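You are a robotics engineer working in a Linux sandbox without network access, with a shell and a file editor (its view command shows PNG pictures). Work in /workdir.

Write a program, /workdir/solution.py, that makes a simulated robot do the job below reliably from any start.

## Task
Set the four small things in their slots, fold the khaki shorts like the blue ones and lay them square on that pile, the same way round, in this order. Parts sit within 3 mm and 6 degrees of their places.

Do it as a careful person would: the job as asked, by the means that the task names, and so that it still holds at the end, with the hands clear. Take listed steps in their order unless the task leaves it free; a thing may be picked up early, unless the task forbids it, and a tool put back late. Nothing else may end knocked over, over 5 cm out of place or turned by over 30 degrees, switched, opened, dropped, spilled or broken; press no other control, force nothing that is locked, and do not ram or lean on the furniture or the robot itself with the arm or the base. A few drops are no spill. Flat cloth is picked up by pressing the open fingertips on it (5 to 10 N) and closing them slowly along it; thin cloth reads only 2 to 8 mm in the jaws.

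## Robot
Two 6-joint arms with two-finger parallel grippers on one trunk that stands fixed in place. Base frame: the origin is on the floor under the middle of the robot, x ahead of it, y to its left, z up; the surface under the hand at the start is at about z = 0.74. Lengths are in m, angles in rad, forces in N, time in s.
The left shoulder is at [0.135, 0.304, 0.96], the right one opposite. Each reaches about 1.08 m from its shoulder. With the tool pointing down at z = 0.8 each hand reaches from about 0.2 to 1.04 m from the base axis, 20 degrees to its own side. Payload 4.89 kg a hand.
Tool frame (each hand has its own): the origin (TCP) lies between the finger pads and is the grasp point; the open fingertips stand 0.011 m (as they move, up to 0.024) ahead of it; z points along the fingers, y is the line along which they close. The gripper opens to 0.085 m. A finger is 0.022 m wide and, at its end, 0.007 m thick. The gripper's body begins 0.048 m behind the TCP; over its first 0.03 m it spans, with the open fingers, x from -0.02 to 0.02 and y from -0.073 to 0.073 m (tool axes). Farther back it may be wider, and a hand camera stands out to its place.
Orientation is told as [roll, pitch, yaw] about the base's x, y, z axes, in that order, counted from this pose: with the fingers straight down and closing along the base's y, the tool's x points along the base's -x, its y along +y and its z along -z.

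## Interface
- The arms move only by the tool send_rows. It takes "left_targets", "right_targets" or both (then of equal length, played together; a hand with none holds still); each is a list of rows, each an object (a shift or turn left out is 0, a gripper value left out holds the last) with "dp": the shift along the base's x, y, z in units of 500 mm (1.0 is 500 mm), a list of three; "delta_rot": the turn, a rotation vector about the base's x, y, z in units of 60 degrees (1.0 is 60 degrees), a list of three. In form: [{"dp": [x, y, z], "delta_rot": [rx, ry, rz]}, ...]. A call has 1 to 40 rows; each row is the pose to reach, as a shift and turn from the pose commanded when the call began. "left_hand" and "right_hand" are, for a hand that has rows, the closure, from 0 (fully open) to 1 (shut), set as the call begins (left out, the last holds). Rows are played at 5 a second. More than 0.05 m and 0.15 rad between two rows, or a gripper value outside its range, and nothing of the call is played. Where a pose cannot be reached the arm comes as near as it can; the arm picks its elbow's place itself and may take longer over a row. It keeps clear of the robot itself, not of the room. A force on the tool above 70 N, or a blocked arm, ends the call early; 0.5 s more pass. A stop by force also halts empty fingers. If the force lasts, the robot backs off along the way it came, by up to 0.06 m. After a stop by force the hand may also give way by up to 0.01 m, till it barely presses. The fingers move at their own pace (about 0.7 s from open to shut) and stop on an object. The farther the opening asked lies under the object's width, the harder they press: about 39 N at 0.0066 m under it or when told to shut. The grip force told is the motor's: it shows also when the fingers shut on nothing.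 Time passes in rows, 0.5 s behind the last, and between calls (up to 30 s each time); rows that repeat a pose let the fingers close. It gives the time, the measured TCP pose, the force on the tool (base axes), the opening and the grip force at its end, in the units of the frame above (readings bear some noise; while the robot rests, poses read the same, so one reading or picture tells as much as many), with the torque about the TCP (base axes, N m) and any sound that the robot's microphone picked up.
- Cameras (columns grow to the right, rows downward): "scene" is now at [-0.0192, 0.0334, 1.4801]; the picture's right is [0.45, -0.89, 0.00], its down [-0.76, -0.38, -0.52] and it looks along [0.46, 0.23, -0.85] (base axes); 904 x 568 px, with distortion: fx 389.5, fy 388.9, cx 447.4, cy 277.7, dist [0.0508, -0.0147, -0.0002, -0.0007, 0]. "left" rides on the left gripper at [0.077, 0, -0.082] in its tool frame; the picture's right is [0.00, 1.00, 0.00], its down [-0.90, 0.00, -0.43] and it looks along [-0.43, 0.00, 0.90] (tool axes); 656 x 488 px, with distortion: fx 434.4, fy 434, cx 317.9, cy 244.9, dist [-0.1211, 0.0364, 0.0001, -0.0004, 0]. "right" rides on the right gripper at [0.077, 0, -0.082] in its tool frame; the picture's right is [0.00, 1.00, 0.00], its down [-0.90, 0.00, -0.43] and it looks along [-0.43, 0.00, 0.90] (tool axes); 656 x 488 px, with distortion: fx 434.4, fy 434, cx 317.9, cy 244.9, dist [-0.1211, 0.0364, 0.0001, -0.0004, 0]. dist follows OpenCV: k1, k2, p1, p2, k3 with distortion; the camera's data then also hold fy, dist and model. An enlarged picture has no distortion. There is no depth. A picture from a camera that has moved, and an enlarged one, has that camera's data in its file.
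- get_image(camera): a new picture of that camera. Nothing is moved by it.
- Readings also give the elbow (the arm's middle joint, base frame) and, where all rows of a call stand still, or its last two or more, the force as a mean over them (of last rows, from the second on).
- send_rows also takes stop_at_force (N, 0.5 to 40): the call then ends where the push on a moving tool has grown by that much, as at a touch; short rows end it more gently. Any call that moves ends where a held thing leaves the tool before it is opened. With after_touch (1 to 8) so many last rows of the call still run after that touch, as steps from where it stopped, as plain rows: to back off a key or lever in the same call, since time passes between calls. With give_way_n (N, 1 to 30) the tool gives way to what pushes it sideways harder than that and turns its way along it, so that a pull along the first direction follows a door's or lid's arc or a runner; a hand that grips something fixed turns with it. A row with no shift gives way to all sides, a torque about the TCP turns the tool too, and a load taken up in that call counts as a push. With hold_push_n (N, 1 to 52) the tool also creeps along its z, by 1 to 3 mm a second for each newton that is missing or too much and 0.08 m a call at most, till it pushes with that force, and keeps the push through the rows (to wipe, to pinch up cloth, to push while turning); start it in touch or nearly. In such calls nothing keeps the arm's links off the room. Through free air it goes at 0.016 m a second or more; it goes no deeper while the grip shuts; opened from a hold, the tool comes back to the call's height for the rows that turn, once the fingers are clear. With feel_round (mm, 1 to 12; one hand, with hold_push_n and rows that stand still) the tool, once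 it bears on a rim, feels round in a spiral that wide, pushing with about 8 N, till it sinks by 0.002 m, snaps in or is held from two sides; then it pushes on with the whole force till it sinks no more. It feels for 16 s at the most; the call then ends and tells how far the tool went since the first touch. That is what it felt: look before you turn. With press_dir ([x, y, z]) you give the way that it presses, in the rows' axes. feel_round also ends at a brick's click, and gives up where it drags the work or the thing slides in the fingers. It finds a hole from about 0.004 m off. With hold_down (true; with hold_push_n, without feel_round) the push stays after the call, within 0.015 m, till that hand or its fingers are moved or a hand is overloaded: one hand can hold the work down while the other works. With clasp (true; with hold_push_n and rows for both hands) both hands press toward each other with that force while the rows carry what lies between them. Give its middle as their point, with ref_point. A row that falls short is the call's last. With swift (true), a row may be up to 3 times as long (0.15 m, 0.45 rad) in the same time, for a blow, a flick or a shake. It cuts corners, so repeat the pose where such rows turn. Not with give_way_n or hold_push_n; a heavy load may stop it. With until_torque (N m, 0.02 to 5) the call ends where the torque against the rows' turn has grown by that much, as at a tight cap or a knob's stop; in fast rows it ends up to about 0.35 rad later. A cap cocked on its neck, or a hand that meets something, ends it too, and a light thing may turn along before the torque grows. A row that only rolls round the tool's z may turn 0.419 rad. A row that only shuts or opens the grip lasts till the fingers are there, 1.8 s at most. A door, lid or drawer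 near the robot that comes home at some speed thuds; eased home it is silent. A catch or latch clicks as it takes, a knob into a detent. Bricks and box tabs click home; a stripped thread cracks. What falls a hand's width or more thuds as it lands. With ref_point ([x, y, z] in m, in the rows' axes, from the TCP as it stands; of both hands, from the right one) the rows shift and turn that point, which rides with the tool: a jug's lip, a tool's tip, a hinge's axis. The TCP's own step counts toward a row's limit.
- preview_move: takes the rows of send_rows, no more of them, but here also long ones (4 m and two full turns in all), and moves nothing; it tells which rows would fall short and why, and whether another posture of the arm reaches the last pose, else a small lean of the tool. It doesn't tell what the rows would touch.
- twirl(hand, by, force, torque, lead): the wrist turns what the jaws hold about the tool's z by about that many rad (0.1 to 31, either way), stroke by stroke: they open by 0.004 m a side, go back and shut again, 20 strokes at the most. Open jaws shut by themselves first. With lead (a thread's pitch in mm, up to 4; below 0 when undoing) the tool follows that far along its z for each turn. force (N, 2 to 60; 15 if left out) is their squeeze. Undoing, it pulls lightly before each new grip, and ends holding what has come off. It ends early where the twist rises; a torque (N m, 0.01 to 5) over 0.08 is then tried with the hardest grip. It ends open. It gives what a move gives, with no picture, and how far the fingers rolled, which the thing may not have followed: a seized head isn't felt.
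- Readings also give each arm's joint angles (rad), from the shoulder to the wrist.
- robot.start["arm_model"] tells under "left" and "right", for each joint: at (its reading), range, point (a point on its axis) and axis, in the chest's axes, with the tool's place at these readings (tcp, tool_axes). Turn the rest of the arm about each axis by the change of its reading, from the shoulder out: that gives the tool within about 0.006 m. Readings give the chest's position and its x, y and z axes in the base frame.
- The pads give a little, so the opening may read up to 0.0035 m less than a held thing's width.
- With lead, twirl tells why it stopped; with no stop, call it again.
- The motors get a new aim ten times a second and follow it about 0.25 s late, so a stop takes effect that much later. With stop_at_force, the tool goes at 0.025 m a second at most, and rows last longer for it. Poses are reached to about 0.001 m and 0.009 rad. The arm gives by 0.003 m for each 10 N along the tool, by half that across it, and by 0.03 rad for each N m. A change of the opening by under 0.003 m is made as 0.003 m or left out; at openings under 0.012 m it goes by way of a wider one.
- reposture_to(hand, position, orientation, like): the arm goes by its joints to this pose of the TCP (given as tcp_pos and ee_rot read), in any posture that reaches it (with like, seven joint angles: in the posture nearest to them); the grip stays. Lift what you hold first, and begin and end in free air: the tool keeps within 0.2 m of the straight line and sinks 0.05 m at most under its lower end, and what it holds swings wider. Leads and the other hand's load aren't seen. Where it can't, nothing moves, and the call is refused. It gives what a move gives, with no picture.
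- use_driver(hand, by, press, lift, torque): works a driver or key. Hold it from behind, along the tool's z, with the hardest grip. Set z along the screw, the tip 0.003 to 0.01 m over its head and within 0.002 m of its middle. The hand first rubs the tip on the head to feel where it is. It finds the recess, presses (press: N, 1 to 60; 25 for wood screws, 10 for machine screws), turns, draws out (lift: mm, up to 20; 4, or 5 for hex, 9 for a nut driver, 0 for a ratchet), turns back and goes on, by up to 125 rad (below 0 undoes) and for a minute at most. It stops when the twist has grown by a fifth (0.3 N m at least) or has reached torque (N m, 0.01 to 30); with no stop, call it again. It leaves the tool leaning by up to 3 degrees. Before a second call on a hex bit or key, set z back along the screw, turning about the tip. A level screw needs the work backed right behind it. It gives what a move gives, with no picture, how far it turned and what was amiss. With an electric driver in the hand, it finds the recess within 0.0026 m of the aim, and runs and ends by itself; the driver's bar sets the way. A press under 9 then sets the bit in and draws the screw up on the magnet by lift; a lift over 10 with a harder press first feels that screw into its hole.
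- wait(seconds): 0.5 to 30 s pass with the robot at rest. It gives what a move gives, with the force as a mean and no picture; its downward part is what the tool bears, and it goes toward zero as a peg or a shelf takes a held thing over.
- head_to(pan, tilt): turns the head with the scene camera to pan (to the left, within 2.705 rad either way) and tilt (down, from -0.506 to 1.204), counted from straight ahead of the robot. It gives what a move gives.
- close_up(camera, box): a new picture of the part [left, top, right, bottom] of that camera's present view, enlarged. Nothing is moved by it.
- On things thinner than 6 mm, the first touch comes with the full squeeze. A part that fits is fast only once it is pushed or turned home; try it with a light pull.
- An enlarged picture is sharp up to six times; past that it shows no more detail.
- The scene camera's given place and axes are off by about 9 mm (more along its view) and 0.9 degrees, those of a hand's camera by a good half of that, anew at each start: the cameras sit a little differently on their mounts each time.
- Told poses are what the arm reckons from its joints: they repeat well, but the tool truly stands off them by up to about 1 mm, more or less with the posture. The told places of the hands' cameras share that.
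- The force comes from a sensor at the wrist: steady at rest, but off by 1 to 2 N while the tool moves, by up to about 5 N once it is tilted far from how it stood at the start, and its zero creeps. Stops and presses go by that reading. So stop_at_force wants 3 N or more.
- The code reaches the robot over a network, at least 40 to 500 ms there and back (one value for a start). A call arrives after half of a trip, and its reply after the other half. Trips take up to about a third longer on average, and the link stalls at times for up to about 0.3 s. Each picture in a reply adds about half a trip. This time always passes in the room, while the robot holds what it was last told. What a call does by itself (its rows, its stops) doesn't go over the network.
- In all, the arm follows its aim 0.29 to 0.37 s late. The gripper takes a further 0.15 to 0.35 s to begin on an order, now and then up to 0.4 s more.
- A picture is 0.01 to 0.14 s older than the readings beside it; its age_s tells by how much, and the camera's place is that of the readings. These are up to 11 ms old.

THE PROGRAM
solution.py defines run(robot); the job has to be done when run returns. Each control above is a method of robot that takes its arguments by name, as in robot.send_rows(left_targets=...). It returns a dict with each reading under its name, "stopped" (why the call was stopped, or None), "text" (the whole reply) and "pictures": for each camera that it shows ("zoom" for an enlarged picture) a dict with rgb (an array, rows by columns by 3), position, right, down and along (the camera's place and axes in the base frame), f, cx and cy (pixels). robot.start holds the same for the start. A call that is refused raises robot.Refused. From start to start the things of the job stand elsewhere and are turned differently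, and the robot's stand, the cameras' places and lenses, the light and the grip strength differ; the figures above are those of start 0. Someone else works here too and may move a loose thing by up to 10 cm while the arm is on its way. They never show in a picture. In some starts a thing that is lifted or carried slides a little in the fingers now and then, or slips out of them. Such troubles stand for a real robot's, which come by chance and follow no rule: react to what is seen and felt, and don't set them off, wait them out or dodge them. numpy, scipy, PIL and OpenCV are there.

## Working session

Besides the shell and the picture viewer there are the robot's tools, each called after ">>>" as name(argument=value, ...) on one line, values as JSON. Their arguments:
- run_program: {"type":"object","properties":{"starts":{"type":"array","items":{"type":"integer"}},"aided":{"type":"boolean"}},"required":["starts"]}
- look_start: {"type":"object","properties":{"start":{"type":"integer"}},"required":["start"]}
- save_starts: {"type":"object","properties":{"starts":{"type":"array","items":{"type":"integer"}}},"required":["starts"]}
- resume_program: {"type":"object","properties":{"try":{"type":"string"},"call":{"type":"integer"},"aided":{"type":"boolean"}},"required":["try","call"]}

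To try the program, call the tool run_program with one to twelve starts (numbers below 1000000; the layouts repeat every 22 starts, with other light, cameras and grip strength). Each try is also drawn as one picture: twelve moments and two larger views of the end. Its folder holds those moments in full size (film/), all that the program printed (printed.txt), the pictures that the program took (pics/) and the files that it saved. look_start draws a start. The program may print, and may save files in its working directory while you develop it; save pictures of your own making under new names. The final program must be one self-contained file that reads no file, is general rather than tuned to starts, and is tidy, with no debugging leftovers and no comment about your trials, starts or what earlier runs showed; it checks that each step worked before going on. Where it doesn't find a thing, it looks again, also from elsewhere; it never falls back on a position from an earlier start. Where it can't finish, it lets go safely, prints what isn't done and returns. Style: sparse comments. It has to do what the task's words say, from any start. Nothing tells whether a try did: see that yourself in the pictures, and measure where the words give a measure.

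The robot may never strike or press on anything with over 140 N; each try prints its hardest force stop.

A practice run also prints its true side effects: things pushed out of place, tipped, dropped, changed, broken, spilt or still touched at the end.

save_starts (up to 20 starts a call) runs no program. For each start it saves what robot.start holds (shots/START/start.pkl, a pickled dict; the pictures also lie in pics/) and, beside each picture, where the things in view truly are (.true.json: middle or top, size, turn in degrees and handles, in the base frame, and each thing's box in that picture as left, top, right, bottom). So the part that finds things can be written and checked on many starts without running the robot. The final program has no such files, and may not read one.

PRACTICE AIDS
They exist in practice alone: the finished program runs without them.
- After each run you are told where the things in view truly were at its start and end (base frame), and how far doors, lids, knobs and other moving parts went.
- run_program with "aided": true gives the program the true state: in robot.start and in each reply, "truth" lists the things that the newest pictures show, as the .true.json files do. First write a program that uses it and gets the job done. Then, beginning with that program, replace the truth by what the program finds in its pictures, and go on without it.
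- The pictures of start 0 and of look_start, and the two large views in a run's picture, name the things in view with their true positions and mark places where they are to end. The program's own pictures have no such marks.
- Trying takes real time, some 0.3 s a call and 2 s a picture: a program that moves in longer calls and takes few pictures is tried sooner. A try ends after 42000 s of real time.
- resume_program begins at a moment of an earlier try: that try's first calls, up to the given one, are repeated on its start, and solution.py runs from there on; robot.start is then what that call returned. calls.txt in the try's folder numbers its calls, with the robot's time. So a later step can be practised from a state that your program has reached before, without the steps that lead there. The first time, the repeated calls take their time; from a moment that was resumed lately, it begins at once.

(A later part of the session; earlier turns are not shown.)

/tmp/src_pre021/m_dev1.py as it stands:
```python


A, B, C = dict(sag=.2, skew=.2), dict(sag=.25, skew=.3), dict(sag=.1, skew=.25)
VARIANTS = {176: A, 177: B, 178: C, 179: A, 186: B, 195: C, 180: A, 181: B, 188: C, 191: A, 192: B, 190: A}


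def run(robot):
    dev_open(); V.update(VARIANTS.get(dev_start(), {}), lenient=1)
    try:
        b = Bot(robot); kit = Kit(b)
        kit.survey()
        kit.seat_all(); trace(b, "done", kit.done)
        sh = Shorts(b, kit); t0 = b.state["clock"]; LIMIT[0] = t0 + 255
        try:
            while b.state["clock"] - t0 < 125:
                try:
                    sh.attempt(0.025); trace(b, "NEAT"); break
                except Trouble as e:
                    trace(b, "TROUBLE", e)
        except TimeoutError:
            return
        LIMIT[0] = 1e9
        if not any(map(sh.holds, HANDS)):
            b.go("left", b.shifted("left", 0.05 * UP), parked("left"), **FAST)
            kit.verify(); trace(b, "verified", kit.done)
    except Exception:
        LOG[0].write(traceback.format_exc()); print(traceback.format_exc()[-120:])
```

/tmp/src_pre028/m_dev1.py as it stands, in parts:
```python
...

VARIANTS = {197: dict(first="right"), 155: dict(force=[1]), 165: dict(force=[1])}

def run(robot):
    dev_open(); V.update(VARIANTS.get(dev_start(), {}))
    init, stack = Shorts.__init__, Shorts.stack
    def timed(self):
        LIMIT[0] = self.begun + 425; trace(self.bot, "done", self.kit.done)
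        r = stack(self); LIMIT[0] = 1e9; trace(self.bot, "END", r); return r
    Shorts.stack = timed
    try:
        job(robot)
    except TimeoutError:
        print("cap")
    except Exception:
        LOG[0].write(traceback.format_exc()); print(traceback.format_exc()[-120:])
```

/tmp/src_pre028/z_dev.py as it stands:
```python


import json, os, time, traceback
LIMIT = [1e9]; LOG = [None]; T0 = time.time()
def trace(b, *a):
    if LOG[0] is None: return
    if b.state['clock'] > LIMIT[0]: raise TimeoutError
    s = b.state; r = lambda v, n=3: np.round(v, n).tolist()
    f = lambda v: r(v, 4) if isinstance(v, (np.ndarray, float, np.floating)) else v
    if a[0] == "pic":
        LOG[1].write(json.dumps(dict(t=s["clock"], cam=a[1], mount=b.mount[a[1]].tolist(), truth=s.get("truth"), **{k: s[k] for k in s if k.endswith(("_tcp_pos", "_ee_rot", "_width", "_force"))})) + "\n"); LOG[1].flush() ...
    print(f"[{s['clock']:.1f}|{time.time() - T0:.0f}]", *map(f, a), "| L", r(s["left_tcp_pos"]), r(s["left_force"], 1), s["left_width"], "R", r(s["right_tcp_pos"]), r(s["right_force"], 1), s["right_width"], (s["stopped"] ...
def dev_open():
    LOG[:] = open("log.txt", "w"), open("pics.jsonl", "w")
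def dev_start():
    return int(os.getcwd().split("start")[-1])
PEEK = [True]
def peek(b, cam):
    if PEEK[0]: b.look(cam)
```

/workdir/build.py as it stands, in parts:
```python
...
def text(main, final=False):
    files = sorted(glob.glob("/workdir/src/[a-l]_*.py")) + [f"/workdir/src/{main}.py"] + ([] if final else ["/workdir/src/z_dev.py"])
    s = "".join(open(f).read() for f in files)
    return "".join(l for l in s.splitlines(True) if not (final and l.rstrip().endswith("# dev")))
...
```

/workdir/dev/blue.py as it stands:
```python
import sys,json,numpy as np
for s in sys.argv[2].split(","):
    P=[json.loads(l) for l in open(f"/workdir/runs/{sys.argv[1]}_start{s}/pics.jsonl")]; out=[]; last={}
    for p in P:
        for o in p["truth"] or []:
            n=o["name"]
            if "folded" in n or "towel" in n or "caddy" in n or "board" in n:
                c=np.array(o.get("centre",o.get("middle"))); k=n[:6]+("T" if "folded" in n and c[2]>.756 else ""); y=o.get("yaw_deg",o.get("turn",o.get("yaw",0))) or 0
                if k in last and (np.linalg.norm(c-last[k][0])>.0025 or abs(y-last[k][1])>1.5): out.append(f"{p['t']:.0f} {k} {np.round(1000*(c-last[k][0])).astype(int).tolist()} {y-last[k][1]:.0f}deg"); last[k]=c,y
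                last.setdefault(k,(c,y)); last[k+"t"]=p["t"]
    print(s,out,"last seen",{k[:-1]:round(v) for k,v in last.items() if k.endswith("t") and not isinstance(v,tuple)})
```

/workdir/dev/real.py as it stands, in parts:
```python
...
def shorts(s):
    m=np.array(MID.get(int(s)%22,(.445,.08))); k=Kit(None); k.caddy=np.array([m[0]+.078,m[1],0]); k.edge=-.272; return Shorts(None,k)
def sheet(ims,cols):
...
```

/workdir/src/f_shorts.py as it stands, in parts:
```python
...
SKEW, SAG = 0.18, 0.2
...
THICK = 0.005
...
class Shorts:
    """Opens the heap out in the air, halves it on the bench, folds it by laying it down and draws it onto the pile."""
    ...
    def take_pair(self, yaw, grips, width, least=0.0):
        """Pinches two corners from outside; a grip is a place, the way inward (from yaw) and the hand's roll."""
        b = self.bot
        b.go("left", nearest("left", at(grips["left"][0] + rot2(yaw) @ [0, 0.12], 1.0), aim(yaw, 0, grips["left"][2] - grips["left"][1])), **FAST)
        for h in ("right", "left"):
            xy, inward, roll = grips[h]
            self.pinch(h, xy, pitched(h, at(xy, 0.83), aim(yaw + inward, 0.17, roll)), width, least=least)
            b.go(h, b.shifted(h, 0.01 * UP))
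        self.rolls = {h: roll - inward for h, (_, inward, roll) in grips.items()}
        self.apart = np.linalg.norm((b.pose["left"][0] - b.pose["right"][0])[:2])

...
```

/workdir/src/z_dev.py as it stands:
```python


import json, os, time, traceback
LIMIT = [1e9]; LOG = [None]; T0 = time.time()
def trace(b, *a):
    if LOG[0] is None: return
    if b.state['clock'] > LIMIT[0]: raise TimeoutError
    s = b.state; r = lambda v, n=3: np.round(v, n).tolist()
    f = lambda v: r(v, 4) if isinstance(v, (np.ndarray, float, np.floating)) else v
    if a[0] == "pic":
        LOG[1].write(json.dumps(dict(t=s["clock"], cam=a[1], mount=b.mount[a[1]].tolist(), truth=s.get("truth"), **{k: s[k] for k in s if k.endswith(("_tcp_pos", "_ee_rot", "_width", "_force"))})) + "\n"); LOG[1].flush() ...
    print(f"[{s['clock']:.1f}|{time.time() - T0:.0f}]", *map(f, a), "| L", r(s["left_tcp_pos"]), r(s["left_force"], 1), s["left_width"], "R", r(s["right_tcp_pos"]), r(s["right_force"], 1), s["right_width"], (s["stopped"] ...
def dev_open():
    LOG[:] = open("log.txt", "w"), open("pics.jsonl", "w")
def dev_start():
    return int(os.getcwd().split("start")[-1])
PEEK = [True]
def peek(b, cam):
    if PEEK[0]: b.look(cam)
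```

```bash
cd /workdir; python3 - <<'E'
p='src/f_shorts.py'; s=open(p).read()
s=s.replace('width, least=least)','width, least=least if h == "left" else 0)')
open(p,'w').write(s)
p='src/z_dev.py'; s=open(p).read()
s+='V = {}\n'; open(p,'w').write(s)
p='dev/real.py'; s=open(p).read()
s=s.replace('Shorts(None,k)','Shorts(type("B",(),{"state":{"clock":0}}),k)'); open(p,'w').write(s)
p='src/m_dev1.py'; s=open(p).read()
s=s.replace('VARIANTS = {197: dict(first="right"), 155: dict(force=[1]), 165: dict(force=[1])}','VARIANTS = {}').replace('V.update(VARIANTS','globals().update(VARIANTS').replace('+ 425','+ 250')
open(p,'w').write(s)
E
cat dev/smoke.py | head -40; cat dev/s13.py
```

```text
"""smoke.py MAIN layout [final]: runs a main on the surrogate with the small parts stubbed"""
import sys, os, importlib, subprocess
os.environ["OMP_NUM_THREADS"] = os.environ["OPENBLAS_NUM_THREADS"] = "1"
main, layout = sys.argv[1], int(sys.argv[2]); d = f"/tmp/smoke/x_start{154+layout}"; os.makedirs(d, exist_ok=True)
subprocess.run(f"OUT={d}/smk.py python3 build.py {main} {' '.join(sys.argv[3:4])}", shell=True, cwd="/workdir"); os.chdir(d); sys.path[:0] = [d, "/workdir/dev"]
import numpy as np, smk
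from sim import Sim, HEAPR, sheet
from xs import PARS, score, txt
s = Sim(layout, 0, **PARS[1], res=(10, 12, 7)); bx, by = s.board
s.c.flat((bx - .15, by + .45), 0); s.c.v[:] = 0; s.calm = 40
def survey(k):
    k.caddy = np.array([bx + .078, by, 0]); k.edge = -.272; k.bot.move({h: smk.parked(h) for h in smk.HANDS}, **smk.FAST)
smk.PATIENCE = 200; smk.Patch.front_up = lambda p, *a: (setattr(p, "dip", 0), True)[1]; smk.Kit.survey = survey; smk.Kit.seat_all = lambda k: k.done.update(smk.PARTS); smk.Kit.verify = lambda k: None
smk.run(s); print(layout, round(s.t), txt(score(s)), len(s.short), s.short[:6])
if os.path.exists("log.txt"): print("".join(l[:110].split("| L")[0] + ("" if l.startswith("[") else "\n") for l in open("log.txt")))
"""from a flat lay on. s13.py "[(layout,par,var)]" """
from hs import *
def f(job):
    layout,k,var=job; tag=f"{layout}_{k}"+"".join(f"_{a}{b}" for a,b in var.items()); logto("flat"+tag)
    sh=fresh(layout,k,layout); s=sh.bot.robot; ims=[]; V0=dict(sol.V); sol.V.update(var); sol.PATIENCE=-1; sol.Patch.front_up=lambda p,*a:(setattr(p,"dip",0),True)[1]; sol.Patch.creased=lambda *a:0; ot=sol.trace
    x = max(sh.front + 0.06, min(0.54, 0.62 - 0.8 * sh.middle[1])); y = np.clip(np.sqrt(max(0, 0.915 ** 2 - (x - 0.055) ** 2)) - 0.236, sh.middle[1] + 0.34, sh.middle[1] + 0.41)
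    s.c.flat((x,y),0); s.c.v[:]=0; sh.last=np.array([x+.07,y])
    sh.take_hems=lambda h:None; sh.regain=lambda:None; sh.lay_out=lambda:None
    def tr(b,*a):
        ot(b,*a); P={h:s.H[h].p for h in HANDS}
        if a[0] in ("doubled","pack","landed"):
            s.H["left"].p=np.array([0,2,1.]); ims.append(top(s,f"{tag} "+(txt(score(s))[:24] if a[0] in ("pack",) else ""),size=240,span=.8 if a[0] in("waistband","doubled") else .5)); s.H["left"].p=P["left"]
        if a[0] in ("over site",): ims.append(side(s,f"{a[0]} {s.t:.0f}",size=240,span=.7,az=np.pi+a[2]))
    sol.trace=tr
    try: sh.attempt(); r="ok"
    except Trouble as e: r=str(e)
    except Exception: r=traceback.format_exc()
    sol.trace=ot; sol.V.update(V0)
    print(tag,r,txt(score(s)),round(s.t),len(s.short),s.short[:3],flush=True)
    return (ims[:5]+[np.zeros((240,240,3),np.uint8)]*5)[:5]
if __name__=="__main__": par(f,eval(sys.argv[1]),5)
```

```bash
cd /workdir; python3 build.py m_dev1; (timeout 560 python3 dev/smoke.py m_dev1 0 > /tmp/smoke0.txt 2>&1 &) ; cd dev; OUT=/workdir/dev/sol.py python3 ../build.py m_none 2>&1 | tail -2; cat ../build.py; head -12 hs.py
```

```text
"""build.py MAIN [final]: joins src/*.py into solution.py (or OUT); 'final' strips the lines marked # dev."""
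import sys, glob, os
def text(main, final=False):
    files = sorted(glob.glob("/workdir/src/[a-l]_*.py")) + [f"/workdir/src/{main}.py"] + ([] if final else ["/workdir/src/z_dev.py"])
    s = "".join(open(f).read() for f in files)
    return "".join(l for l in s.splitlines(True) if not (final and l.rstrip().endswith("# dev")))
if __name__ == "__main__":
    open(os.environ.get("OUT", "/workdir/solution.py"), "w").write(text(sys.argv[1], len(sys.argv) > 2))
"""Harness: Shorts on the surrogate.  run(layout, par, first, last, **overrides)"""
import os, subprocess, pickle, sys, io, traceback
os.environ["OMP_NUM_THREADS"] = os.environ["OPENBLAS_NUM_THREADS"] = "1"
subprocess.run("OUT=dev/sol.py python3 build.py m_none", shell=True, cwd="/workdir")
import numpy as np, cv2
cv2.setNumThreads(1)
from sim import Sim, sheet, HEAPR
from xs import PARS, score, txt, par
import sol
from sol import *
sol.PEEK[0] = False
```

```bash
cd /workdir/dev; timeout 560 python3 s13.py "[(12,1,{'THICK':.05})]" 2>&1 | tail -5; sleep 100; cat /tmp/smoke0.txt | cut -c1-130 | tail -50
```

```text
12_1_THICK0.05 the fold came out untidy rms58 max142 y-5 o-23,-1147 t0.810 65 0 []
```

```bash
cd /workdir/dev; ls -t *.txt logs 2>/dev/null | head -3; grep -n "def logto" -A3 hs.py; sed -i 's/sol.V.update(var); sol.PATIENCE/sol.__dict__.update(var); sol.PATIENCE/' s13.py; cat /tmp/smoke0.txt | cut -c1-130 | tail -50
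```

```text
40:def logto(key):
41-    sol.LOG[:] = open(f"/tmp/st/log_{key}.txt", "w"), open("/dev/null", "w")
```

```bash
cd /workdir/dev; cut -c1-200 /tmp/st/log_flat12_1_THICK0.05.txt | tail -12; timeout 500 python3 s13.py "[(15,2,{'THICK':.05})]" 2>&1 | tail -5;  cut -c1-170 /tmp/st/log_flat15_2_THICK0.05.txt | tail -22; cat /tmp/smoke0.txt | cut -c1-130 | tail -50
```

```text
[11.7|2] pinch left | L [0.744, 0.606, 0.767] [0, 0, 8] 0.0086 R [0.42, -0.6, 1.13] [0.0, 0.0, 0.0] 0.085 
[15.6|8] halved | L [0.74, 0.258, 0.781] [0.0, 0.0, 0.0] 0.0086 R [0.42, -0.6, 1.13] [0.0, 0.0, 0.0] 0.085 
[20.4|10] doubled [0.708, 0.4056] [0.7162, 0.2425] [0.7111, 0.4199] [0.7111, 0.234] | L [0.8, 0.331, 1.015] [0.0, 0.0, 0.0] 0.085 R [0.42, -0.6, 1.13] [0.0, 0.0, 0.0] 0.085 
[26.8|10] touch right | L [0.724, 0.508, 1.0] [0.0, 0.0, 0.0] 0.085 R [0.732, 0.266, 0.77] [0, 0, 4] 0.048 stopped in row 1 (right hand): the force on the tool changed by as much as was asked
[28.2|12] pinch right | L [0.724, 0.508, 1.0] [0.0, 0.0, 0.0] 0.085 R [0.732, 0.265, 0.773] [0, 0, 8] 0.009 
[32.6|19] touch left | L [0.726, 0.388, 0.769] [0, 0, 4] 0.048 R [0.732, 0.265, 0.783] [0.0, 0.0, 0.0] 0.009 stopped in row 1 (left hand): the force on the tool changed by as much as was asked
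[34.0|21] pinch left | L [0.726, 0.388, 0.772] [0, 0, 8] 0.009 R [0.732, 0.265, 0.783] [0.0, 0.0, 0.0] 0.009 
[41.8|31] hanging 0.1465 | L [0.701, 0.36, 1.29] [0.0, 0.0, 0.0] 0.009 R [0.701, 0.212, 1.29] [0.0, 0.0, 0.0] 0.009 
[45.9|36] over site [-0.166, -0.147] 0.0 | L [0.913, -0.123, 1.29] [0.0, 0.0, 0.0] 0.009 R [0.887, -0.264, 1.261] [0.0, 0.0, 0.0] 0.009 
[50.1|41] legs 0.2338 | L [0.569, -0.085, 1.0] [0.0, 0.0, 0.0] 0.009 R [0.569, -0.232, 1.0] [0.0, 0.0, 0.0] 0.009 
[62.5|50] pile [0.9719, 0.9317, -0.1205] 0.002 0.0704 False | L [0.835, 0.895, 1.124] [0.0, 0.0, 0.0] 0.085 R [0.42, -0.6, 1.13] [0.0, 0.0, 0.0] 0.085 
[65.4|50] pack [0.8039, -0.2062, -0.3911] 0.0118 [0.0687, -0.0112] 0.045 -0.0261 0 False | L [0.766, -0.172, 1.101] [0.0, 0.0, 0.0] 0.085 R [0.42, -0.6, 1.13] [0.0, 0.0, 0.0] 0.085 
15_2_THICK0.05 the fold came out untidy rms52 max140 y8 o257,-1121 t0.775 65 0 []
[6.4|0] waistband [0.7111, 0.6058] [0.7111, 0.234] 0.002 0.1373 | L [0.753, 0.42, 1.113] [0.0, 0.0, 0.0] 0.085 R [0.42, -0.6, 1.13] [0.0, 0.0, 0.0] 0.085 
[6.4|0] face True 0 | L [0.753, 0.42, 1.113] [0.0, 0.0, 0.0] 0.085 R [0.42, -0.6, 1.13] [0.0, 0.0, 0.0] 0.085 
[10.3|0] touch left | L [0.744, 0.606, 0.765] [0, 0, 4] 0.044 R [0.42, -0.6, 1.13] [0.0, 0.0, 0.0] 0.085 stopped in row 1 (left hand): the force on the tool changed by as
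[11.7|2] pinch left | L [0.744, 0.606, 0.767] [0, 0, 8] 0.0086 R [0.42, -0.6, 1.13] [0.0, 0.0, 0.0] 0.085 
[15.6|8] halved | L [0.74, 0.258, 0.781] [0.0, 0.0, 0.0] 0.0086 R [0.42, -0.6, 1.13] [0.0, 0.0, 0.0] 0.085 
[20.4|12] doubled [0.7059, 0.4269] [0.7188, 0.2419] [0.7111, 0.4199] [0.7111, 0.234] | L [0.8, 0.331, 1.015] [0.0, 0.0, 0.0] 0.085 R [0.42, -0.6, 1.13] [0.0, 0.0, 0.0] 0.
[26.9|12] touch right | L [0.72, 0.53, 1.0] [0.0, 0.0, 0.0] 0.085 R [0.734, 0.266, 0.768] [0, 0, 4] 0.048 stopped in row 1 (right hand): the force on the tool changed by 
[28.2|14] pinch right | L [0.72, 0.53, 1.0] [0.0, 0.0, 0.0] 0.085 R [0.734, 0.265, 0.771] [0, 0, 8] 0.009 
[32.7|21] touch left | L [0.724, 0.41, 0.769] [0, 0, 4] 0.048 R [0.734, 0.265, 0.781] [0.0, 0.0, 0.0] 0.009 stopped in row 1 (left hand): the force on the tool changed by
[34.0|24] pinch left | L [0.724, 0.41, 0.772] [0, 0, 8] 0.009 R [0.734, 0.265, 0.781] [0.0, 0.0, 0.0] 0.009 
[41.9|34] hanging 0.168 | L [0.701, 0.36, 1.29] [0.0, 0.0, 0.0] 0.009 R [0.701, 0.19, 1.29] [0.0, 0.0, 0.0] 0.009 
[46.0|40] over site [-0.166, -0.147] 0.0 | L [0.913, -0.123, 1.29] [0.0, 0.0, 0.0] 0.009 R [0.883, -0.285, 1.257] [0.0, 0.0, 0.0] 0.009 
[50.1|45] legs 0.2338 | L [0.569, -0.085, 1.0] [0.0, 0.0, 0.0] 0.009 R [0.569, -0.253, 1.0] [0.0, 0.0, 0.0] 0.009 
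[62.6|54] pile [0.9415, 0.9336, 5.9687] 0.002 0.0707 True | L [0.835, 0.895, 1.124] [0.0, 0.0, 0.0] 0.085 R [0.42, -0.6, 1.13] [0.0, 0.0, 0.0] 0.085 
[65.4|54] pack [0.8438, -0.2249, -0.1937] 0.0154 [0.0858, -0.0404] 0.0463 -0.0328 0 False | L [0.766, -0.172, 1.101] [0.0, 0.0, 0.0] 0.085 R [0.42, -0.6, 1.13] [0.0, 0.0,
```

```bash
cd /workdir/dev; sed -i 's/ot=sol.trace$/ot=sol.trace; op=sh.pack; sh.pack=lambda y,g,sl:op(y,g,1)/' s13.py; timeout 500 python3 s13.py "[(15,2,{'THICK':.05})]" 2>&1 | tail -5;  cut -c1-170 /tmp/st/log_flat15_2_THICK0.05.txt | tail -16; cat /tmp/smoke0.txt | cut -c1-130 | tail -50
```

```text
15_2_THICK0.05 the cloth isn't in the fingers rms49 max135 y5 o242,-1131 t0.797 87 0 []
[20.4|11] doubled [0.7059, 0.4269] [0.7188, 0.2419] [0.7111, 0.4199] [0.7111, 0.234] | L [0.8, 0.331, 1.015] [0.0, 0.0, 0.0] 0.085 R [0.42, -0.6, 1.13] [0.0, 0.0, 0.0] 0.
[26.9|11] touch right | L [0.72, 0.53, 1.0] [0.0, 0.0, 0.0] 0.085 R [0.734, 0.266, 0.768] [0, 0, 4] 0.048 stopped in row 1 (right hand): the force on the tool changed by 
[28.2|13] pinch right | L [0.72, 0.53, 1.0] [0.0, 0.0, 0.0] 0.085 R [0.734, 0.265, 0.771] [0, 0, 8] 0.009 
[32.7|20] touch left | L [0.724, 0.41, 0.769] [0, 0, 4] 0.048 R [0.734, 0.265, 0.781] [0.0, 0.0, 0.0] 0.009 stopped in row 1 (left hand): the force on the tool changed by
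[34.0|23] pinch left | L [0.724, 0.41, 0.772] [0, 0, 8] 0.009 R [0.734, 0.265, 0.781] [0.0, 0.0, 0.0] 0.009 
[41.9|33] hanging 0.168 | L [0.701, 0.36, 1.29] [0.0, 0.0, 0.0] 0.009 R [0.701, 0.19, 1.29] [0.0, 0.0, 0.0] 0.009 
[46.0|38] over site [-0.166, -0.147] 0.0 | L [0.913, -0.123, 1.29] [0.0, 0.0, 0.0] 0.009 R [0.883, -0.285, 1.257] [0.0, 0.0, 0.0] 0.009 
[50.1|44] legs 0.2338 | L [0.569, -0.085, 1.0] [0.0, 0.0, 0.0] 0.009 R [0.569, -0.253, 1.0] [0.0, 0.0, 0.0] 0.009 
[62.6|54] pile [0.9415, 0.9336, 5.9687] 0.002 0.0707 True | L [0.835, 0.895, 1.124] [0.0, 0.0, 0.0] 0.085 R [0.42, -0.6, 1.13] [0.0, 0.0, 0.0] 0.085 
[65.4|54] pack [0.8438, -0.2249, -0.1937] 0.0154 [0.0858, -0.0404] 0.0463 -0.0328 0 False | L [0.766, -0.172, 1.101] [0.0, 0.0, 0.0] 0.085 R [0.42, -0.6, 1.13] [0.0, 0.0,
[73.5|54] touch right | L [0.768, 0.052, 1.0] [0.0, 0.0, 0.0] 0.085 R [0.714, -0.286, 0.765] [0, 0, 4] 0.06 stopped in row 1 (right hand): the force on the tool changed b
[74.9|56] pinch right | L [0.768, 0.052, 1.0] [0.0, 0.0, 0.0] 0.085 R [0.713, -0.286, 0.77] [0, 0, 8] 0.009 
[78.9|62] touch left | L [0.748, -0.063, 0.777] [0, 0, 4] 0.06 R [0.713, -0.286, 0.78] [0.0, 0.0, 0.0] 0.009 stopped in row 1 (left hand): the force on the tool changed b
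[80.3|65] pinch left | L [0.748, -0.063, 0.782] [0, 0, 8] 0.009 R [0.713, -0.286, 0.78] [0.0, 0.0, 0.0] 0.009 
[85.2|73] touch left | L [0.749, -0.065, 0.771] [0, 0, 4] 0.085 R [0.713, -0.286, 0.78] [0.0, 0.0, 0.0] 0.009 stopped in row 1 (left hand): the force on the tool changed 
[87.1|76] pinch left | L [0.748, -0.063, 0.784] [0, 0, 8] 0.0 R [0.713, -0.286, 0.78] [0.0, 0.0, 0.0] 0.009 
Not done: the shorts aren't neatly on the pile (the hems weren't found).
0 217 rms129 max263 y25 o188,-470 t0.842 0 []
[1.9|0] done {'magnet', 'chalk', 'stone', 'tape'} [4.7|0] found left [0.4384, 0.4746] 0.1437 [0.4384, 0.4746] [9.0|0] touch left [
```

```bash
cd /workdir; sed -i 's/+ 250/+ 268/' src/m_dev1.py; python3 build.py m_dev1; python3 -c "import ast;ast.parse(open('solution.py').read())"; grep -n "LIMIT\[0\] = self" solution.py
```

```text
1487:        LIMIT[0] = self.begun + 268; trace(self.bot, "done", self.kit.done)
```

>>> run_program(starts=[180,190,169,188,170,156,197,182,172,173,161,163], aided=true)

```text
start 180: the program ran to its end; ended at 503 s after 299 calls; force stops 0; side effects: shorts is still touched; picture: runs/028_start180/film.png
truly, at the start (base frame, m): sorting magnet middle [0.652, 0.243, 0.758], turned -126.0 degrees; yellow chalk middle [0.624, 0.159, 0.749], turned 99.0 degrees; insulating tape middle [0.683, 0.085, 0.761], turned -90.0 degrees; rubbing stone middle [0.753, 0.25, 0.759], turned 154.0 degrees; khaki work shorts middle [0.789, -0.128, 0.775], its own corners (two of the hem, then the upper outer ends) [[0.78, -0.177, 0.741], [0.901, -0.158, 0.741], [0.899, -0.049, 0.744], [0.749, -0.039, 0.743]], the middle of its top edge [0.859, -0.1, 0.741], 18% lying open; small board middle [0.795, 0.13, 0.746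], turned -90.0 degrees; slotted caddy middle [0.873, 0.13, 0.759], turned -90.0 degrees
truly, at the end (base frame, m): sorting magnet middle [0.842, 0.186, 0.77], turned 90.0 degrees; yellow chalk middle [0.841, 0.086, 0.769], turned 90.0 degrees; insulating tape middle [0.898, 0.18, 0.769], turned -63.0 degrees; rubbing stone middle [0.897, 0.085, 0.77], turned 90.0 degrees; khaki work shorts middle [0.854, 0.488, 0.749], its own corners (two of the hem, then the upper outer ends) [[0.783, 0.215, 0.765], [1.091, 0.816, 0.751], [0.64, 0.65, 0.747], [0.692, 0.317, 0.742]], the middle of its top edge [0.723, 0.482, 0.741], 66% lying open; slotted caddy middle [0.873, 0.13, 0.759], turned -90.0 degrees; small board middle [0.795, 0.13, 0.746], turned -90.0 degrees
cap

start 190: the program ran to its end; ended at 385 s after 263 calls; force stops 0; side effects: none; picture: runs/028_start190/film.png
truly, at the start (base frame, m): sorting magnet middle [0.447, 0.353, 0.757], turned -14.0 degrees; yellow chalk middle [0.393, 0.252, 0.761], turned 15.0 degrees; insulating tape middle [0.444, 0.134, 0.761], turned -164.0 degrees; rubbing stone middle [0.361, 0.353, 0.759], turned -137.0 degrees; khaki work shorts middle [0.459, 0.704, 0.775], its own corners (two of the hem, then the upper outer ends) [[0.507, 0.69, 0.741], [0.5, 0.811, 0.741], [0.391, 0.82, 0.744], [0.367, 0.672, 0.743]], the middle of its top edge [0.438, 0.776, 0.741], 17% lying open; slotted caddy middle [0.573, 0.23, 0.759], turned -90.0 degrees; small board middle [0.495, 0.23, 0.746], turned -90.0 degrees
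truly, at the end (base frame, m): sorting magnet middle [0.54, 0.284, 0.77], turned -90.0 degrees; yellow chalk middle [0.541, 0.184, 0.769], turned -90.0 degrees; insulating tape middle [0.597, 0.279, 0.769], turned -132.0 degrees; rubbing stone middle [0.598, 0.184, 0.77], turned 90.0 degrees

start 169: the program ran to its end; ended at 423 s after 229 calls; force stops 0; side effects: shorts is still touched; picture: runs/028_start169/film.png
truly, at the start (base frame, m): sorting magnet middle [0.755, 0.127, 0.762], turned -84.0 degrees; yellow chalk middle [0.809, 0.13, 0.761], turned -98.0 degrees; insulating tape middle [0.709, 0.031, 0.761], turned -36.0 degrees; rubbing stone middle [0.667, 0.145, 0.752], turned -85.0 degrees; khaki work shorts middle [0.798, -0.177, 0.775], its own corners (two of the hem, then the upper outer ends) [[0.783, -0.225, 0.741], [0.905, -0.221, 0.741], [0.917, -0.113, 0.744], [0.77, -0.084, 0.743]], the middle of its top edge [0.871, -0.158, 0.741], 17% lying open; small board middle [0.845, 0.08, 0.746], turned -90.0 degrees; slotted caddy middle [0.923, 0.08, 0.759], turned -90.0 degrees
truly, at the end (base frame, m): sorting magnet middle [0.891, 0.136, 0.77], turned -90.0 degrees; yellow chalk middle [0.891, 0.036, 0.769], turned -90.0 degrees; insulating tape middle [0.948, 0.131, 0.769], turned -28.0 degrees; rubbing stone middle [0.947, 0.036, 0.77], turned -90.0 degrees; khaki work shorts middle [0.746, -0.04, 1.384], its own corners (two of the hem, then the upper outer ends) [[0.796, 0.058, 1.379], [0.813, -0.103, 1.067], [0.73, -0.119, 1.217], [0.724, 0.04, 1.492]], the middle of its top edge [0.678, -0.087, 1.381], 12% lying open
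cap

start 188: the program ran to its end; ended at 398 s after 223 calls; force stops 0; side effects: shorts is still touched; picture: runs/028_start188/film.png
truly, at the start (base frame, m): sorting magnet middle [0.796, -0.01, 0.762], turned -12.0 degrees; yellow chalk middle [0.826, 0.063, 0.761], turned 72.0 degrees; insulating tape middle [0.712, 0.004, 0.761], turned -136.0 degrees; rubbing stone middle [0.705, 0.133, 0.762], turned 133.0 degrees; khaki work shorts middle [0.782, -0.186, 0.775], its own corners (two of the hem, then the upper outer ends) [[0.768, -0.234, 0.741], [0.89, -0.225, 0.741], [0.898, -0.117, 0.744], [0.749, -0.094, 0.743]], the middle of its top edge [0.853, -0.164, 0.741], 17% lying open; small board middle [0.845, 0.08, 0.746], turned -90.0 degrees; slotted caddy middle [0.923, 0.08, 0.759], turned -90.0 degrees
truly, at the end (base frame, m): sorting magnet middle [0.892, 0.135, 0.77], turned 90.0 degrees; yellow chalk middle [0.891, 0.035, 0.769], turned 89.0 degrees; insulating tape middle [0.949, 0.13, 0.769], turned -106.0 degrees; rubbing stone middle [0.949, 0.035, 0.77], turned 90.0 degrees; khaki work shorts middle [0.766, -0.013, 1.517], its own corners (two of the hem, then the upper outer ends) [[0.769, 0.08, 1.415], [0.695, 0.026, 1.513], [0.735, -0.03, 1.427], [0.656, -0.012, 1.478]], the middle of its top edge [0.76, -0.126, 1.383], 14% lying open
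cap

start 170: the program ran to its end; ended at 403 s after 254 calls; force stops 0; side effects: shorts is still touched; picture: runs/028_start170/film.png
truly, at the start (base frame, m): sorting magnet middle [0.64, 0.038, 0.762], turned -47.0 degrees; yellow chalk middle [0.616, 0.214, 0.749], turned 21.0 degrees; insulating tape middle [0.646, 0.115, 0.761], turned 69.0 degrees; rubbing stone middle [0.707, 0.215, 0.752], turned -5.0 degrees; khaki work shorts middle [0.698, -0.192, 0.775], its own corners (two of the hem, then the upper outer ends) [[0.688, -0.241, 0.741], [0.809, -0.222, 0.741], [0.807, -0.113, 0.744], [0.658, -0.103, 0.743]], the middle of its top edge [0.767, -0.164, 0.741], 18% lying open; small board middle [0.745, 0.08, 0.746], turned -90.0 degrees
truly, at the end (base frame, m): sorting magnet middle [0.791, 0.136, 0.77], turned -90.0 degrees; yellow chalk middle [0.792, 0.036, 0.769], turned 90.0 degrees; insulating tape middle [0.848, 0.13, 0.769], turned 94.0 degrees; rubbing stone middle [0.848, 0.037, 0.77], turned 90.0 degrees; khaki work shorts middle [0.811, 0.964, 0.782], its own corners (two of the hem, then the upper outer ends) [[0.851, 0.776, 0.772], [0.887, 0.812, 0.777], [0.948, 0.892, 0.768], [0.946, 0.896, 0.795]], the middle of its top edge [0.961, 1.077, 0.785], 31% lying open; folded work shorts middle [0.797, 0.95, 0.764], turned -92.0 degrees; folded work shorts middle [0.799, 0.947, 0.748], turned -97.0 degrees; towel middle [0.772, 1.25, 0.76], its own corners [[0.703, 1.293, 0.741], [0.66, 1.198, 0.756], [0.917, 1.209, 0.741], [0.869, 1.339, 0.741]], 28% lying open
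cap

start 156: the program ran to its end; ended at 402 s after 293 calls; force stops 0; side effects: none; picture: runs/028_start156/film.png
truly, at the start (base frame, m): sorting magnet middle [0.358, 0.008, 0.758], turned 102.0 degrees; yellow chalk middle [0.337, 0.255, 0.757], turned 130.0 degrees; insulating tape middle [0.25, 0.029, 0.759], turned 82.0 degrees; rubbing stone middle [0.291, 0.135, 0.762], turned -146.0 degrees; khaki work shorts middle [0.359, 0.604, 0.775], its own corners (two of the hem, then the upper outer ends) [[0.407, 0.59, 0.741], [0.4, 0.711, 0.741], [0.291, 0.72, 0.744], [0.267, 0.572, 0.743]], the middle of its top edge [0.338, 0.676, 0.741], 17% lying open; slotted caddy middle [0.473, 0.13, 0.759], turned -90.0 degrees; small board middle [0.395, 0.13, 0.746], turned -90.0 degrees
truly, at the end (base frame, m): sorting magnet middle [0.442, 0.185, 0.77], turned 90.0 degrees; yellow chalk middle [0.442, 0.085, 0.769], turned 90.0 degrees; insulating tape middle [0.498, 0.18, 0.769], turned -168.0 degrees; rubbing stone middle [0.499, 0.086, 0.77], turned 90.0 degrees

start 197: the program ran to its end; ended at 333 s after 230 calls; force stops 0; side effects: none; picture: runs/028_start197/film.png
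truly, at the start (base frame, m): sorting magnet middle [0.42, 0.18, 0.762], turned -127.0 degrees; yellow chalk middle [0.407, 0.301, 0.758], turned -43.0 degrees; insulating tape middle [0.368, 0.102, 0.761], turned -10.0 degrees; rubbing stone middle [0.324, 0.303, 0.758], turned -157.0 degrees; khaki work shorts middle [0.396, -0.078, 0.775], its own corners (two of the hem, then the upper outer ends) [[0.385, -0.127, 0.741], [0.506, -0.114, 0.741], [0.51, -0.005, 0.744], [0.361, 0.013, 0.743]], the middle of its top edge [0.468, -0.053, 0.741], 18% lying open; slotted caddy middle [0.523, 0.18, 0.759], turned -90.0 degrees; small board middle [0.445, 0.18, 0.746], turned -90.0 degrees
truly, at the end (base frame, m): sorting magnet middle [0.492, 0.235, 0.77], turned -90.0 degrees; yellow chalk middle [0.492, 0.134, 0.769], turned -90.0 degrees; insulating tape middle [0.548, 0.23, 0.769], turned 19.0 degrees; rubbing stone middle [0.548, 0.135, 0.77], turned 90.0 degrees

start 182: the program ran to its end; ended at 401 s after 284 calls; force stops 0; side effects: none; picture: runs/028_start182/film.png
truly, at the start (base frame, m): sorting magnet middle [0.404, 0.103, 0.762], turned -172.0 degrees; yellow chalk middle [0.443, 0.2, 0.758], turned 84.0 degrees; insulating tape middle [0.397, -0.02, 0.761], turned -170.0 degrees; rubbing stone middle [0.373, 0.161, 0.762], turned 154.0 degrees; khaki work shorts middle [0.461, 0.596, 0.775], its own corners (two of the hem, then the upper outer ends) [[0.413, 0.61, 0.741], [0.42, 0.489, 0.741], [0.529, 0.48, 0.744], [0.553, 0.628, 0.743]], the middle of its top edge [0.482, 0.524, 0.741], 17% lying open; small board middle [0.495, 0.08, 0.746], turned -90.0 degrees; slotted caddy middle [0.573, 0.08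, 0.759], turned -90.0 degrees
truly, at the end (base frame, m): sorting magnet middle [0.541, 0.135, 0.77], turned -90.0 degrees; yellow chalk middle [0.541, 0.035, 0.769], turned 90.0 degrees; insulating tape middle [0.599, 0.13, 0.769], turned -151.0 degrees; rubbing stone middle [0.598, 0.035, 0.77], turned 90.0 degrees; khaki work shorts middle [0.554, 0.952, 0.782], its own corners (two of the hem, then the upper outer ends) [[0.623, 0.794, 0.774], [0.621, 0.804, 0.792], [0.703, 0.893, 0.772], [0.675, 0.883, 0.79]], the middle of its top edge [0.697, 1.049, 0.795], 30% lying open

start 172: the program ran to its end; ended at 431 s after 268 calls; force stops 0; side effects: shorts is still touched; picture: runs/028_start172/film.png
truly, at the start (base frame, m): sorting magnet middle [0.48, 0.025, 0.762], turned -84.0 degrees; yellow chalk middle [0.327, 0.138, 0.749], turned -90.0 degrees; insulating tape middle [0.341, 0.034, 0.758], turned 1.0 degrees; rubbing stone middle [0.406, 0.139, 0.762], turned 169.0 degrees; khaki work shorts middle [0.459, 0.604, 0.775], its own corners (two of the hem, then the upper outer ends) [[0.507, 0.59, 0.741], [0.5, 0.711, 0.741], [0.391, 0.72, 0.744], [0.367, 0.572, 0.743]], the middle of its top edge [0.438, 0.676, 0.741], 17% lying open; small board middle [0.495, 0.13, 0.746], turned -90.0 degrees; slotted caddy middle [0.573, 0.13, 0.759], turned -90.0 degrees
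truly, at the end (base frame, m): insulating tape middle [0.599, 0.181, 0.769], turned 109.0 degrees; rubbing stone middle [0.599, 0.085, 0.77], turned 90.0 degrees; khaki work shorts middle [0.656, -0.019, 1.449], its own corners (two of the hem, then the upper outer ends) [[0.649, -0.101, 1.179], [0.625, 0.026, 1.482], [0.614, 0.049, 1.432], [0.675, 0.018, 1.23]], the middle of its top edge [0.77, 0.014, 1.394], 10% lying open
cap

start 173: the program ran to its end; ended at 392 s after 217 calls; force stops 0; side effects: none; picture: runs/028_start173/film.png
truly, at the start (base frame, m): sorting magnet middle [0.409, 0.02, 0.762], turned -78.0 degrees; yellow chalk middle [0.405, 0.184, 0.761], turned -21.0 degrees; insulating tape middle [0.359, 0.108, 0.761], turned 62.0 degrees; rubbing stone middle [0.315, 0.2, 0.76], turned 52.0 degrees; khaki work shorts middle [0.381, -0.189, 0.775], its own corners (two of the hem, then the upper outer ends) [[0.373, -0.238, 0.741], [0.493, -0.216, 0.741], [0.49, -0.108, 0.744], [0.34, -0.1, 0.743]], the middle of its top edge [0.451, -0.159, 0.741], 18% lying open; slotted caddy middle [0.523, 0.08, 0.759], turned -90.0 degrees; small board middle [0.445, 0.08, 0.746], turned -90.0 degrees
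truly, at the end (base frame, m): sorting magnet middle [0.491, 0.134, 0.77], turned -90.0 degrees; yellow chalk middle [0.492, 0.034, 0.769], turned -90.0 degrees; insulating tape middle [0.548, 0.129, 0.769], turned 67.0 degrees; rubbing stone middle [0.548, 0.035, 0.77], turned -90.0 degrees; khaki work shorts middle [0.509, 0.946, 0.782], its own corners (two of the hem, then the upper outer ends) [[0.543, 0.762, 0.779], [0.575, 0.791, 0.775], [0.649, 0.864, 0.772], [0.634, 0.878, 0.797]], the middle of its top edge [0.658, 1.043, 0.79], 31% lying open

start 161: the program ran to its end; ended at 379 s after 203 calls; force stops 0; side effects: none; picture: runs/028_start161/film.png
truly, at the start (base frame, m): sorting magnet middle [0.326, 0.054, 0.762], turned 11.0 degrees; yellow chalk middle [0.428, 0.104, 0.761], turned -73.0 degrees; insulating tape middle [0.322, -0.014, 0.761], turned -107.0 degrees; rubbing stone middle [0.309, 0.162, 0.762], turned -3.0 degrees; khaki work shorts middle [0.409, 0.554, 0.775], its own corners (two of the hem, then the upper outer ends) [[0.457, 0.54, 0.741], [0.45, 0.661, 0.741], [0.341, 0.67, 0.744], [0.317, 0.522, 0.743]], the middle of its top edge [0.388, 0.626, 0.741], 17% lying open; slotted caddy middle [0.523, 0.08, 0.759], turned -90.0 degrees; small board middle [0.445, 0.08, 0.746], turned -90.0 degrees
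truly, at the end (base frame, m): sorting magnet middle [0.492, 0.136, 0.77], turned 90.0 degrees; yellow chalk middle [0.491, 0.035, 0.769], turned -90.0 degrees; insulating tape middle [0.548, 0.13, 0.769], turned -80.0 degrees; rubbing stone middle [0.548, 0.036, 0.77], turned -90.0 degrees; khaki work shorts middle [0.537, 0.948, 0.782], its own corners (two of the hem, then the upper outer ends) [[0.617, 0.797, 0.779], [0.641, 0.808, 0.779], [0.686, 0.904, 0.771], [0.668, 0.91, 0.796]], the middle of its top edge [0.66, 1.079, 0.793], 30% lying open

start 163: the program ran to its end; ended at 350 s after 235 calls; force stops 0; side effects: none; picture: runs/028_start163/film.png
truly, at the start (base frame, m): sorting magnet middle [0.368, 0.03, 0.762], turned 116.0 degrees; yellow chalk middle [0.366, 0.207, 0.761], turned 127.0 degrees; insulating tape middle [0.243, 0.035, 0.759], turned 103.0 degrees; rubbing stone middle [0.268, 0.216, 0.762], turned -131.0 degrees; khaki work shorts middle [0.322, -0.149, 0.775], its own corners (two of the hem, then the upper outer ends) [[0.31, -0.198, 0.741], [0.431, -0.188, 0.741], [0.438, -0.079, 0.744], [0.289, -0.058, 0.743]], the middle of its top edge [0.394, -0.127, 0.741], 18% lying open; slotted caddy middle [0.473, 0.13, 0.759], turned -90.0 degrees; small board middle [0.395, 0.13, 0.746], turned -90.0 degrees
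truly, at the end (base frame, m): sorting magnet middle [0.441, 0.186, 0.77], turned 90.0 degrees; yellow chalk middle [0.441, 0.085, 0.769], turned 90.0 degrees; insulating tape middle [0.498, 0.18, 0.769], turned 67.0 degrees; rubbing stone middle [0.498, 0.086, 0.77], turned -90.0 degrees
```

```bash
cd /workdir; for s in 180 190 169 188 170 156 197 182 172 173 161 163; do echo "== $s"; grep -h "\] done\|TROUBLE\|END\|STOPPED\|\] pack \[\|edges\|\] face\|\] spread" runs/028_start$s/log.txt | sed 's/| L.*//; s/|[0-9]*\]/]/; s/{.*}//' | cut -c1-170; done
```

```text
== 180
[234.3] done  
[309.1] spread 0.6353 0.405 -0.0095 0.4062 
[327.4] face False -0.0005 
[336.4] TROUBLE the shorts lie face down 
[391.3] spread 0.6009 0.295 -0.0546 0.4226 
[411.0] face False 0.0003 
[420.8] TROUBLE the shorts lie face down 
[475.8] spread 0.6257 0.395 -0.0209 0.4079 
[493.7] face False -0.0001 
== 190
[59.7] STOPPED stopped in row 5 (left hand): the held thing left the tool; the commanded pose is now the measured one 
[159.6] done  
[215.8] spread 0.639 0.405 -0.0376 0.4336 
[231.7] face True 0.0118 
[301.9] pack [0.6388, -0.093, 0.0056] 0.0022 [0.0047, -0.0847] 0.0075 -0.0069 0.0 False 
[361.6] pack [0.5146, 1.1099, -0.0411] 0.0036 [0.0004, 0.0068] 0.0082 -0.0086 0.0124 False 
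[361.6] edges [0.0049, 0.0058, -0.0085, 0.0032] [-0.0043, -0.0051, 0.0408] [0.0004, 0.0068] 0.0 
[367.0] END None 
== 169
[148.2] done  
[220.7] spread 0.6445 0.37 -0.012 0.4282 
[238.7] face True 0.0096 
[314.6] pack [0.8214, -0.2141, -0.0903] 0.0019 [0.0075, -0.0488] 0.0057 -0.0077 0.0023 False 
[395.2] pack [0.9474, 0.9592, -0.1783] 0.0069 [-0.0106, -0.0043] 0.0005 -0.0153 0.0 True 
[395.2] edges [0.0082, -0.038, -0.0039, 0.0403] [0.0083, 0.024, 0.1393] [-0.0106, -0.0043] 0.0 
[395.2] TROUBLE the shorts don't lie square on the pile 
== 188
[128.0] done  
[194.4] spread 0.635 0.4 0.009 0.4164 
[212.3] face True 0.0114 
[287.4] pack [0.8246, -0.242, 0.0023] 0.0057 [0.0108, -0.0834] 0.0149 -0.0256 0.0003 True 
[364.5] pack [0.9647, 0.934, -0.1367] 0.0096 [0.0136, 0.0467] 0.0327 -0.0268 0.0458 True 
[364.5] TROUBLE the fold came out untidy 
== 170
[131.0] done  
[191.1] STOPPED stopped in row 14 (left hand): the held thing left the tool; the commanded pose is now the measured one 
[191.1] TROUBLE stopped in row 14 (left hand): the held thing left the tool; the commanded pose is now the measured one 
[237.4] spread 0.653 0.415 -0.0736 0.4584 
[254.2] face True 0.0103 
[327.9] pack [0.7251, -0.2276, 0.002] 0.0019 [0.006, -0.071] 0.0072 -0.0068 0.0009 False 
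[388.8] pack [0.8252, 0.9372, -0.1037] 0.0041 [-0.0029, 0.0023] 0.0074 -0.0253 0.0 True 
[388.8] edges [-0.0028, -0.0097, -0.0012, 0.0078] [0.0053, 0.0031, 0.0267] [-0.0029, 0.0023] 0.0024 
[388.8] TROUBLE the shorts don't lie square on the pile 
== 156
[157.2] done  
[210.8] spread 0.5924 0.215 -0.0363 0.2152 
[231.7] spread 0.606 0.33 -0.1197 0.2239 
[269.9] spread 0.6296 0.335 -0.0009 0.4051 
[288.4] face True 0.0052 
[351.9] pack [0.7059, 0.3017, -0.8479] 0.005 [0.0159, -0.0229] 0.0091 -0.0222 0.0021 True 
[377.7] pack [0.4707, 1.0042, 0.0549] 0.0033 [0.0081, 0.0003] 0.0075 -0.0196 0.0175 False 
[377.7] edges [0.0045, -0.0149, 0.012, 0.0052] [0.0144, 0.0036, 0.0964] [0.0081, 0.0003] 0.0 
[382.8] END None 
== 197
[144.4] done  
[198.8] spread 0.6373 0.43 0.015 0.445 
[215.8] face True 0.0106 
[282.4] pack [0.7893, 0.2559, -0.8375] 0.0055 [0.0048, -0.0282] 0.0052 -0.0273 0.0178 True 
[309.5] pack [0.5281, 1.0186, 0.135] 0.0049 [0.0047, -0.0186] 0.006 -0.0177 0.0009 False 
[309.5] edges [-0.0008, -0.0084, 0.0073, -0.0133] [0.0103, -0.0098, 0.0226] [0.0047, -0.0186] 0.0 
[314.8] END None 
== 182
[66.0] STOPPED stopped in row 4 (left hand): the held thing left the tool; the commanded pose is now the measured one 
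[97.5] STOPPED stopped in row 5 (left hand): the held thing left the tool; the commanded pose is now the measured one 
[167.4] STOPPED stopped in row 5 (left hand): the held thing left the tool; the commanded pose is now the measured one 
[193.6] done  
[265.2] spread 0.6437 0.39 -0.0217 0.4344 
[282.4] face True 0.0144 
[350.0] pack [0.8076, 0.2523, -0.8522] 0.007 [0.0115, -0.0275] 0.0097 -0.0291 0.0 True 
[376.6] pack [0.5703, 0.9278, -0.082] 0.0043 [0.0064, -0.0158] 0.0086 -0.017 0.0 False 
[376.6] edges [0.0016, -0.0081, 0.0067, -0.0113] [0.0056, -0.0137, 0.0222] [0.0064, -0.0158] 0.0 
[381.2] END None 
== 172
[160.7] done  
[219.0] spread 0.6356 0.43 -0.0188 0.4305 
[236.7] face True 0.0114 
[307.8] pack [0.8286, 0.2573, -0.8577] 0.0078 [0.011, -0.0314] 0.0221 -0.0343 0.0039 True 
[307.8] TROUBLE the fold came out untidy 
[375.2] spread 0.6265 0.3 0.0028 0.4348 
[392.7] face False -0.0021 
[401.1] TROUBLE the shorts lie face down 
== 173
[158.5] done  
[229.4] spread 0.6385 0.415 -0.0272 0.4294 
[249.1] face True 0.0134 
[330.4] pack [0.7587, 0.2474, -0.8014] 0.0049 [0.0105, -0.018] 0.0102 -0.021 0.0 True 
[361.0] pack [0.5229, 0.9186, -0.1605] 0.0025 [0.0037, -0.0037] 0.0044 -0.0212 0.0 False 
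[361.0] edges [-0.001, 0.0016, 0.0065, -0.0092] [0.0052, -0.0116, 0.0275] [0.0037, -0.0037] 0.0 
[366.8] END None 
== 161
[142.7] done  
[216.3] spread 0.6381 0.405 -0.0073 0.4357 
[236.7] face True 0.0118 
[318.3] pack [0.7585, 0.253, -0.8118] 0.0057 [0.0067, -0.0234] 0.0136 -0.025 0.0018 True 
[347.8] pack [0.5553, 0.9302, 0.0918] 0.004 [0.001, -0.0099] 0.0068 -0.0147 0.0 False 
[347.8] edges [-0.0034, -0.0084, 0.0072, -0.0085] [0.0122, -0.0061, 0.055] [0.001, -0.0099] 0.0 
[353.4] END None 
== 163
[142.9] done  
[206.5] spread 0.6416 0.41 0.0203 0.4263 
[224.3] face True 0.0137 
[294.1] pack [0.7062, 0.3056, -0.8391] 0.0055 [0.0033, -0.0213] 0.0085 -0.024 0.0006 True 
[324.9] pack [0.4183, 0.9733, 0.01] 0.0034 [0.0025, -0.0122] 0.0046 -0.0187 0.0 False 
[324.9] edges [-0.0043, -0.0071, 0.0089, -0.0117] [0.011, -0.0117, 0.0381] [0.0025, -0.0122] 0.0 
[330.5] END None 
```

```bash
cd /workdir; for d in runs/021_start194 runs/02[2-6]_start* runs/027_start154; do echo $d $(stat -c %y $d/calls.txt | cut -c1-19) $(head -1 $d/log.txt | cut -c1-30) $(tail -1 $d/log.txt | cut -c1-30); done; cd dev; python3 blue.py 028 169,188,170,190 2>&1 | tail; cat pp.py | head -30
```

```text
runs/021_start194 1970-01-01 00:00:00 [16.0|44] calibrated left [-0. [570.5|11897] pile [0.5501, 1.
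runs/022_start194 1970-01-01 00:00:00 [328.0|2703] drawn [0.4503, 1. [334.9|2762] edges [-0.0025, 0
runs/023_start194 1970-01-01 00:00:00 [320.7|803] drawn [0.4503, 1.1 [326.2|916] edges [-0.002, 0.0
runs/024_start194 1970-01-01 00:00:00 [318.3|383] drawn [0.4503, 1.1 [323.8|463] edges [-0.0029, 0.
runs/025_start194 1970-01-01 00:00:00 [318.5|401] drawn [0.4503, 1.1 [324.3|453] edges [-0.0029, 0.
runs/026_start194 1970-01-01 00:00:00 [320.7|411] drawn [0.4503, 1.1 [341.2|752] edges [0.0282, -0.
runs/027_start154 1970-01-01 00:00:00 [18.3|52] calibrated left [0.0 [377.5|5865] fit tape [0.4974,
169 ['389 foldedT [-10, 12, 0] 3deg'] last seen {'slotte': 368, 'small ': 368, 'foldedT': 410, 'folded': 404, 'towel': 410}
188 [] last seen {'slotte': 338, 'small ': 338, 'foldedT': 380, 'folded': 380, 'towel': 358}
170 ['383 foldedT [-22, 19, 0] 4deg', '383 folded [-13, 9, 0] 2deg'] last seen {'slotte': 363, 'small ': 363, 'foldedT': 398, 'folded': 398, 'towel': 383}
190 ['355 foldedT [-2, 2, 0] 1deg'] last seen {'slotte': 382, 'small ': 382, 'foldedT': 362, 'folded': 362, 'towel': 362}
"""pp.py RUN S s:n,... : nth attempt's pack before and after the tow, each in its own fitted frame"""
from pile import *
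run,S=sys.argv[1],int(sys.argv[2]); ims=[]
for sn in sys.argv[3].split(","):
    s,n0=(sn.split(":")+["0"])[:2]; packs=lines(run,s,"pack")
    for n in (int(n0),int(n0)+1):
        if n>=len(packs): ims.append(np.zeros((S,S,3),np.uint8)); continue
        place=vec(packs[n]); on=place[1]>.7; f,p=find(run,s,f"pack:-1:{n}"); im,P=rect(f,p,place,.78 if on else .748,S); o=kh(run,s,f"pack:-1:{n}")
        if o:
            Q=(np.array(o["own_corners"]+[o["neck"]])[:,:2]-place[:2])@rot2(place[2]); D=Q-FOLDED[[5,5,2,2,1]]
            for q,col in zip(Q,[(0,0,255),(0,128,255),(255,0,0),(255,128,0),(0,255,0)]): cv2.circle(im,tuple(P(q).tolist()),3,col,-1)
            print(s,"on " if on else "pre","H,H,W,W,C",str(np.round(1000*D).astype(int).tolist()).replace(" ",""),"top",o.get("top_z"))
        cv2.putText(im,f"{s} {'on' if on else 'pre'}",(3,14),0,.45,(255,255,0),1); ims.append(im)
cols=1600//S//2*2; ims+=[ims[0]*0]*(-len(ims)%cols)
cv2.imwrite("/workdir/pics/m.png",np.vstack([np.hstack(ims[i:i+cols]) for i in range(0,len(ims),cols)]))
```

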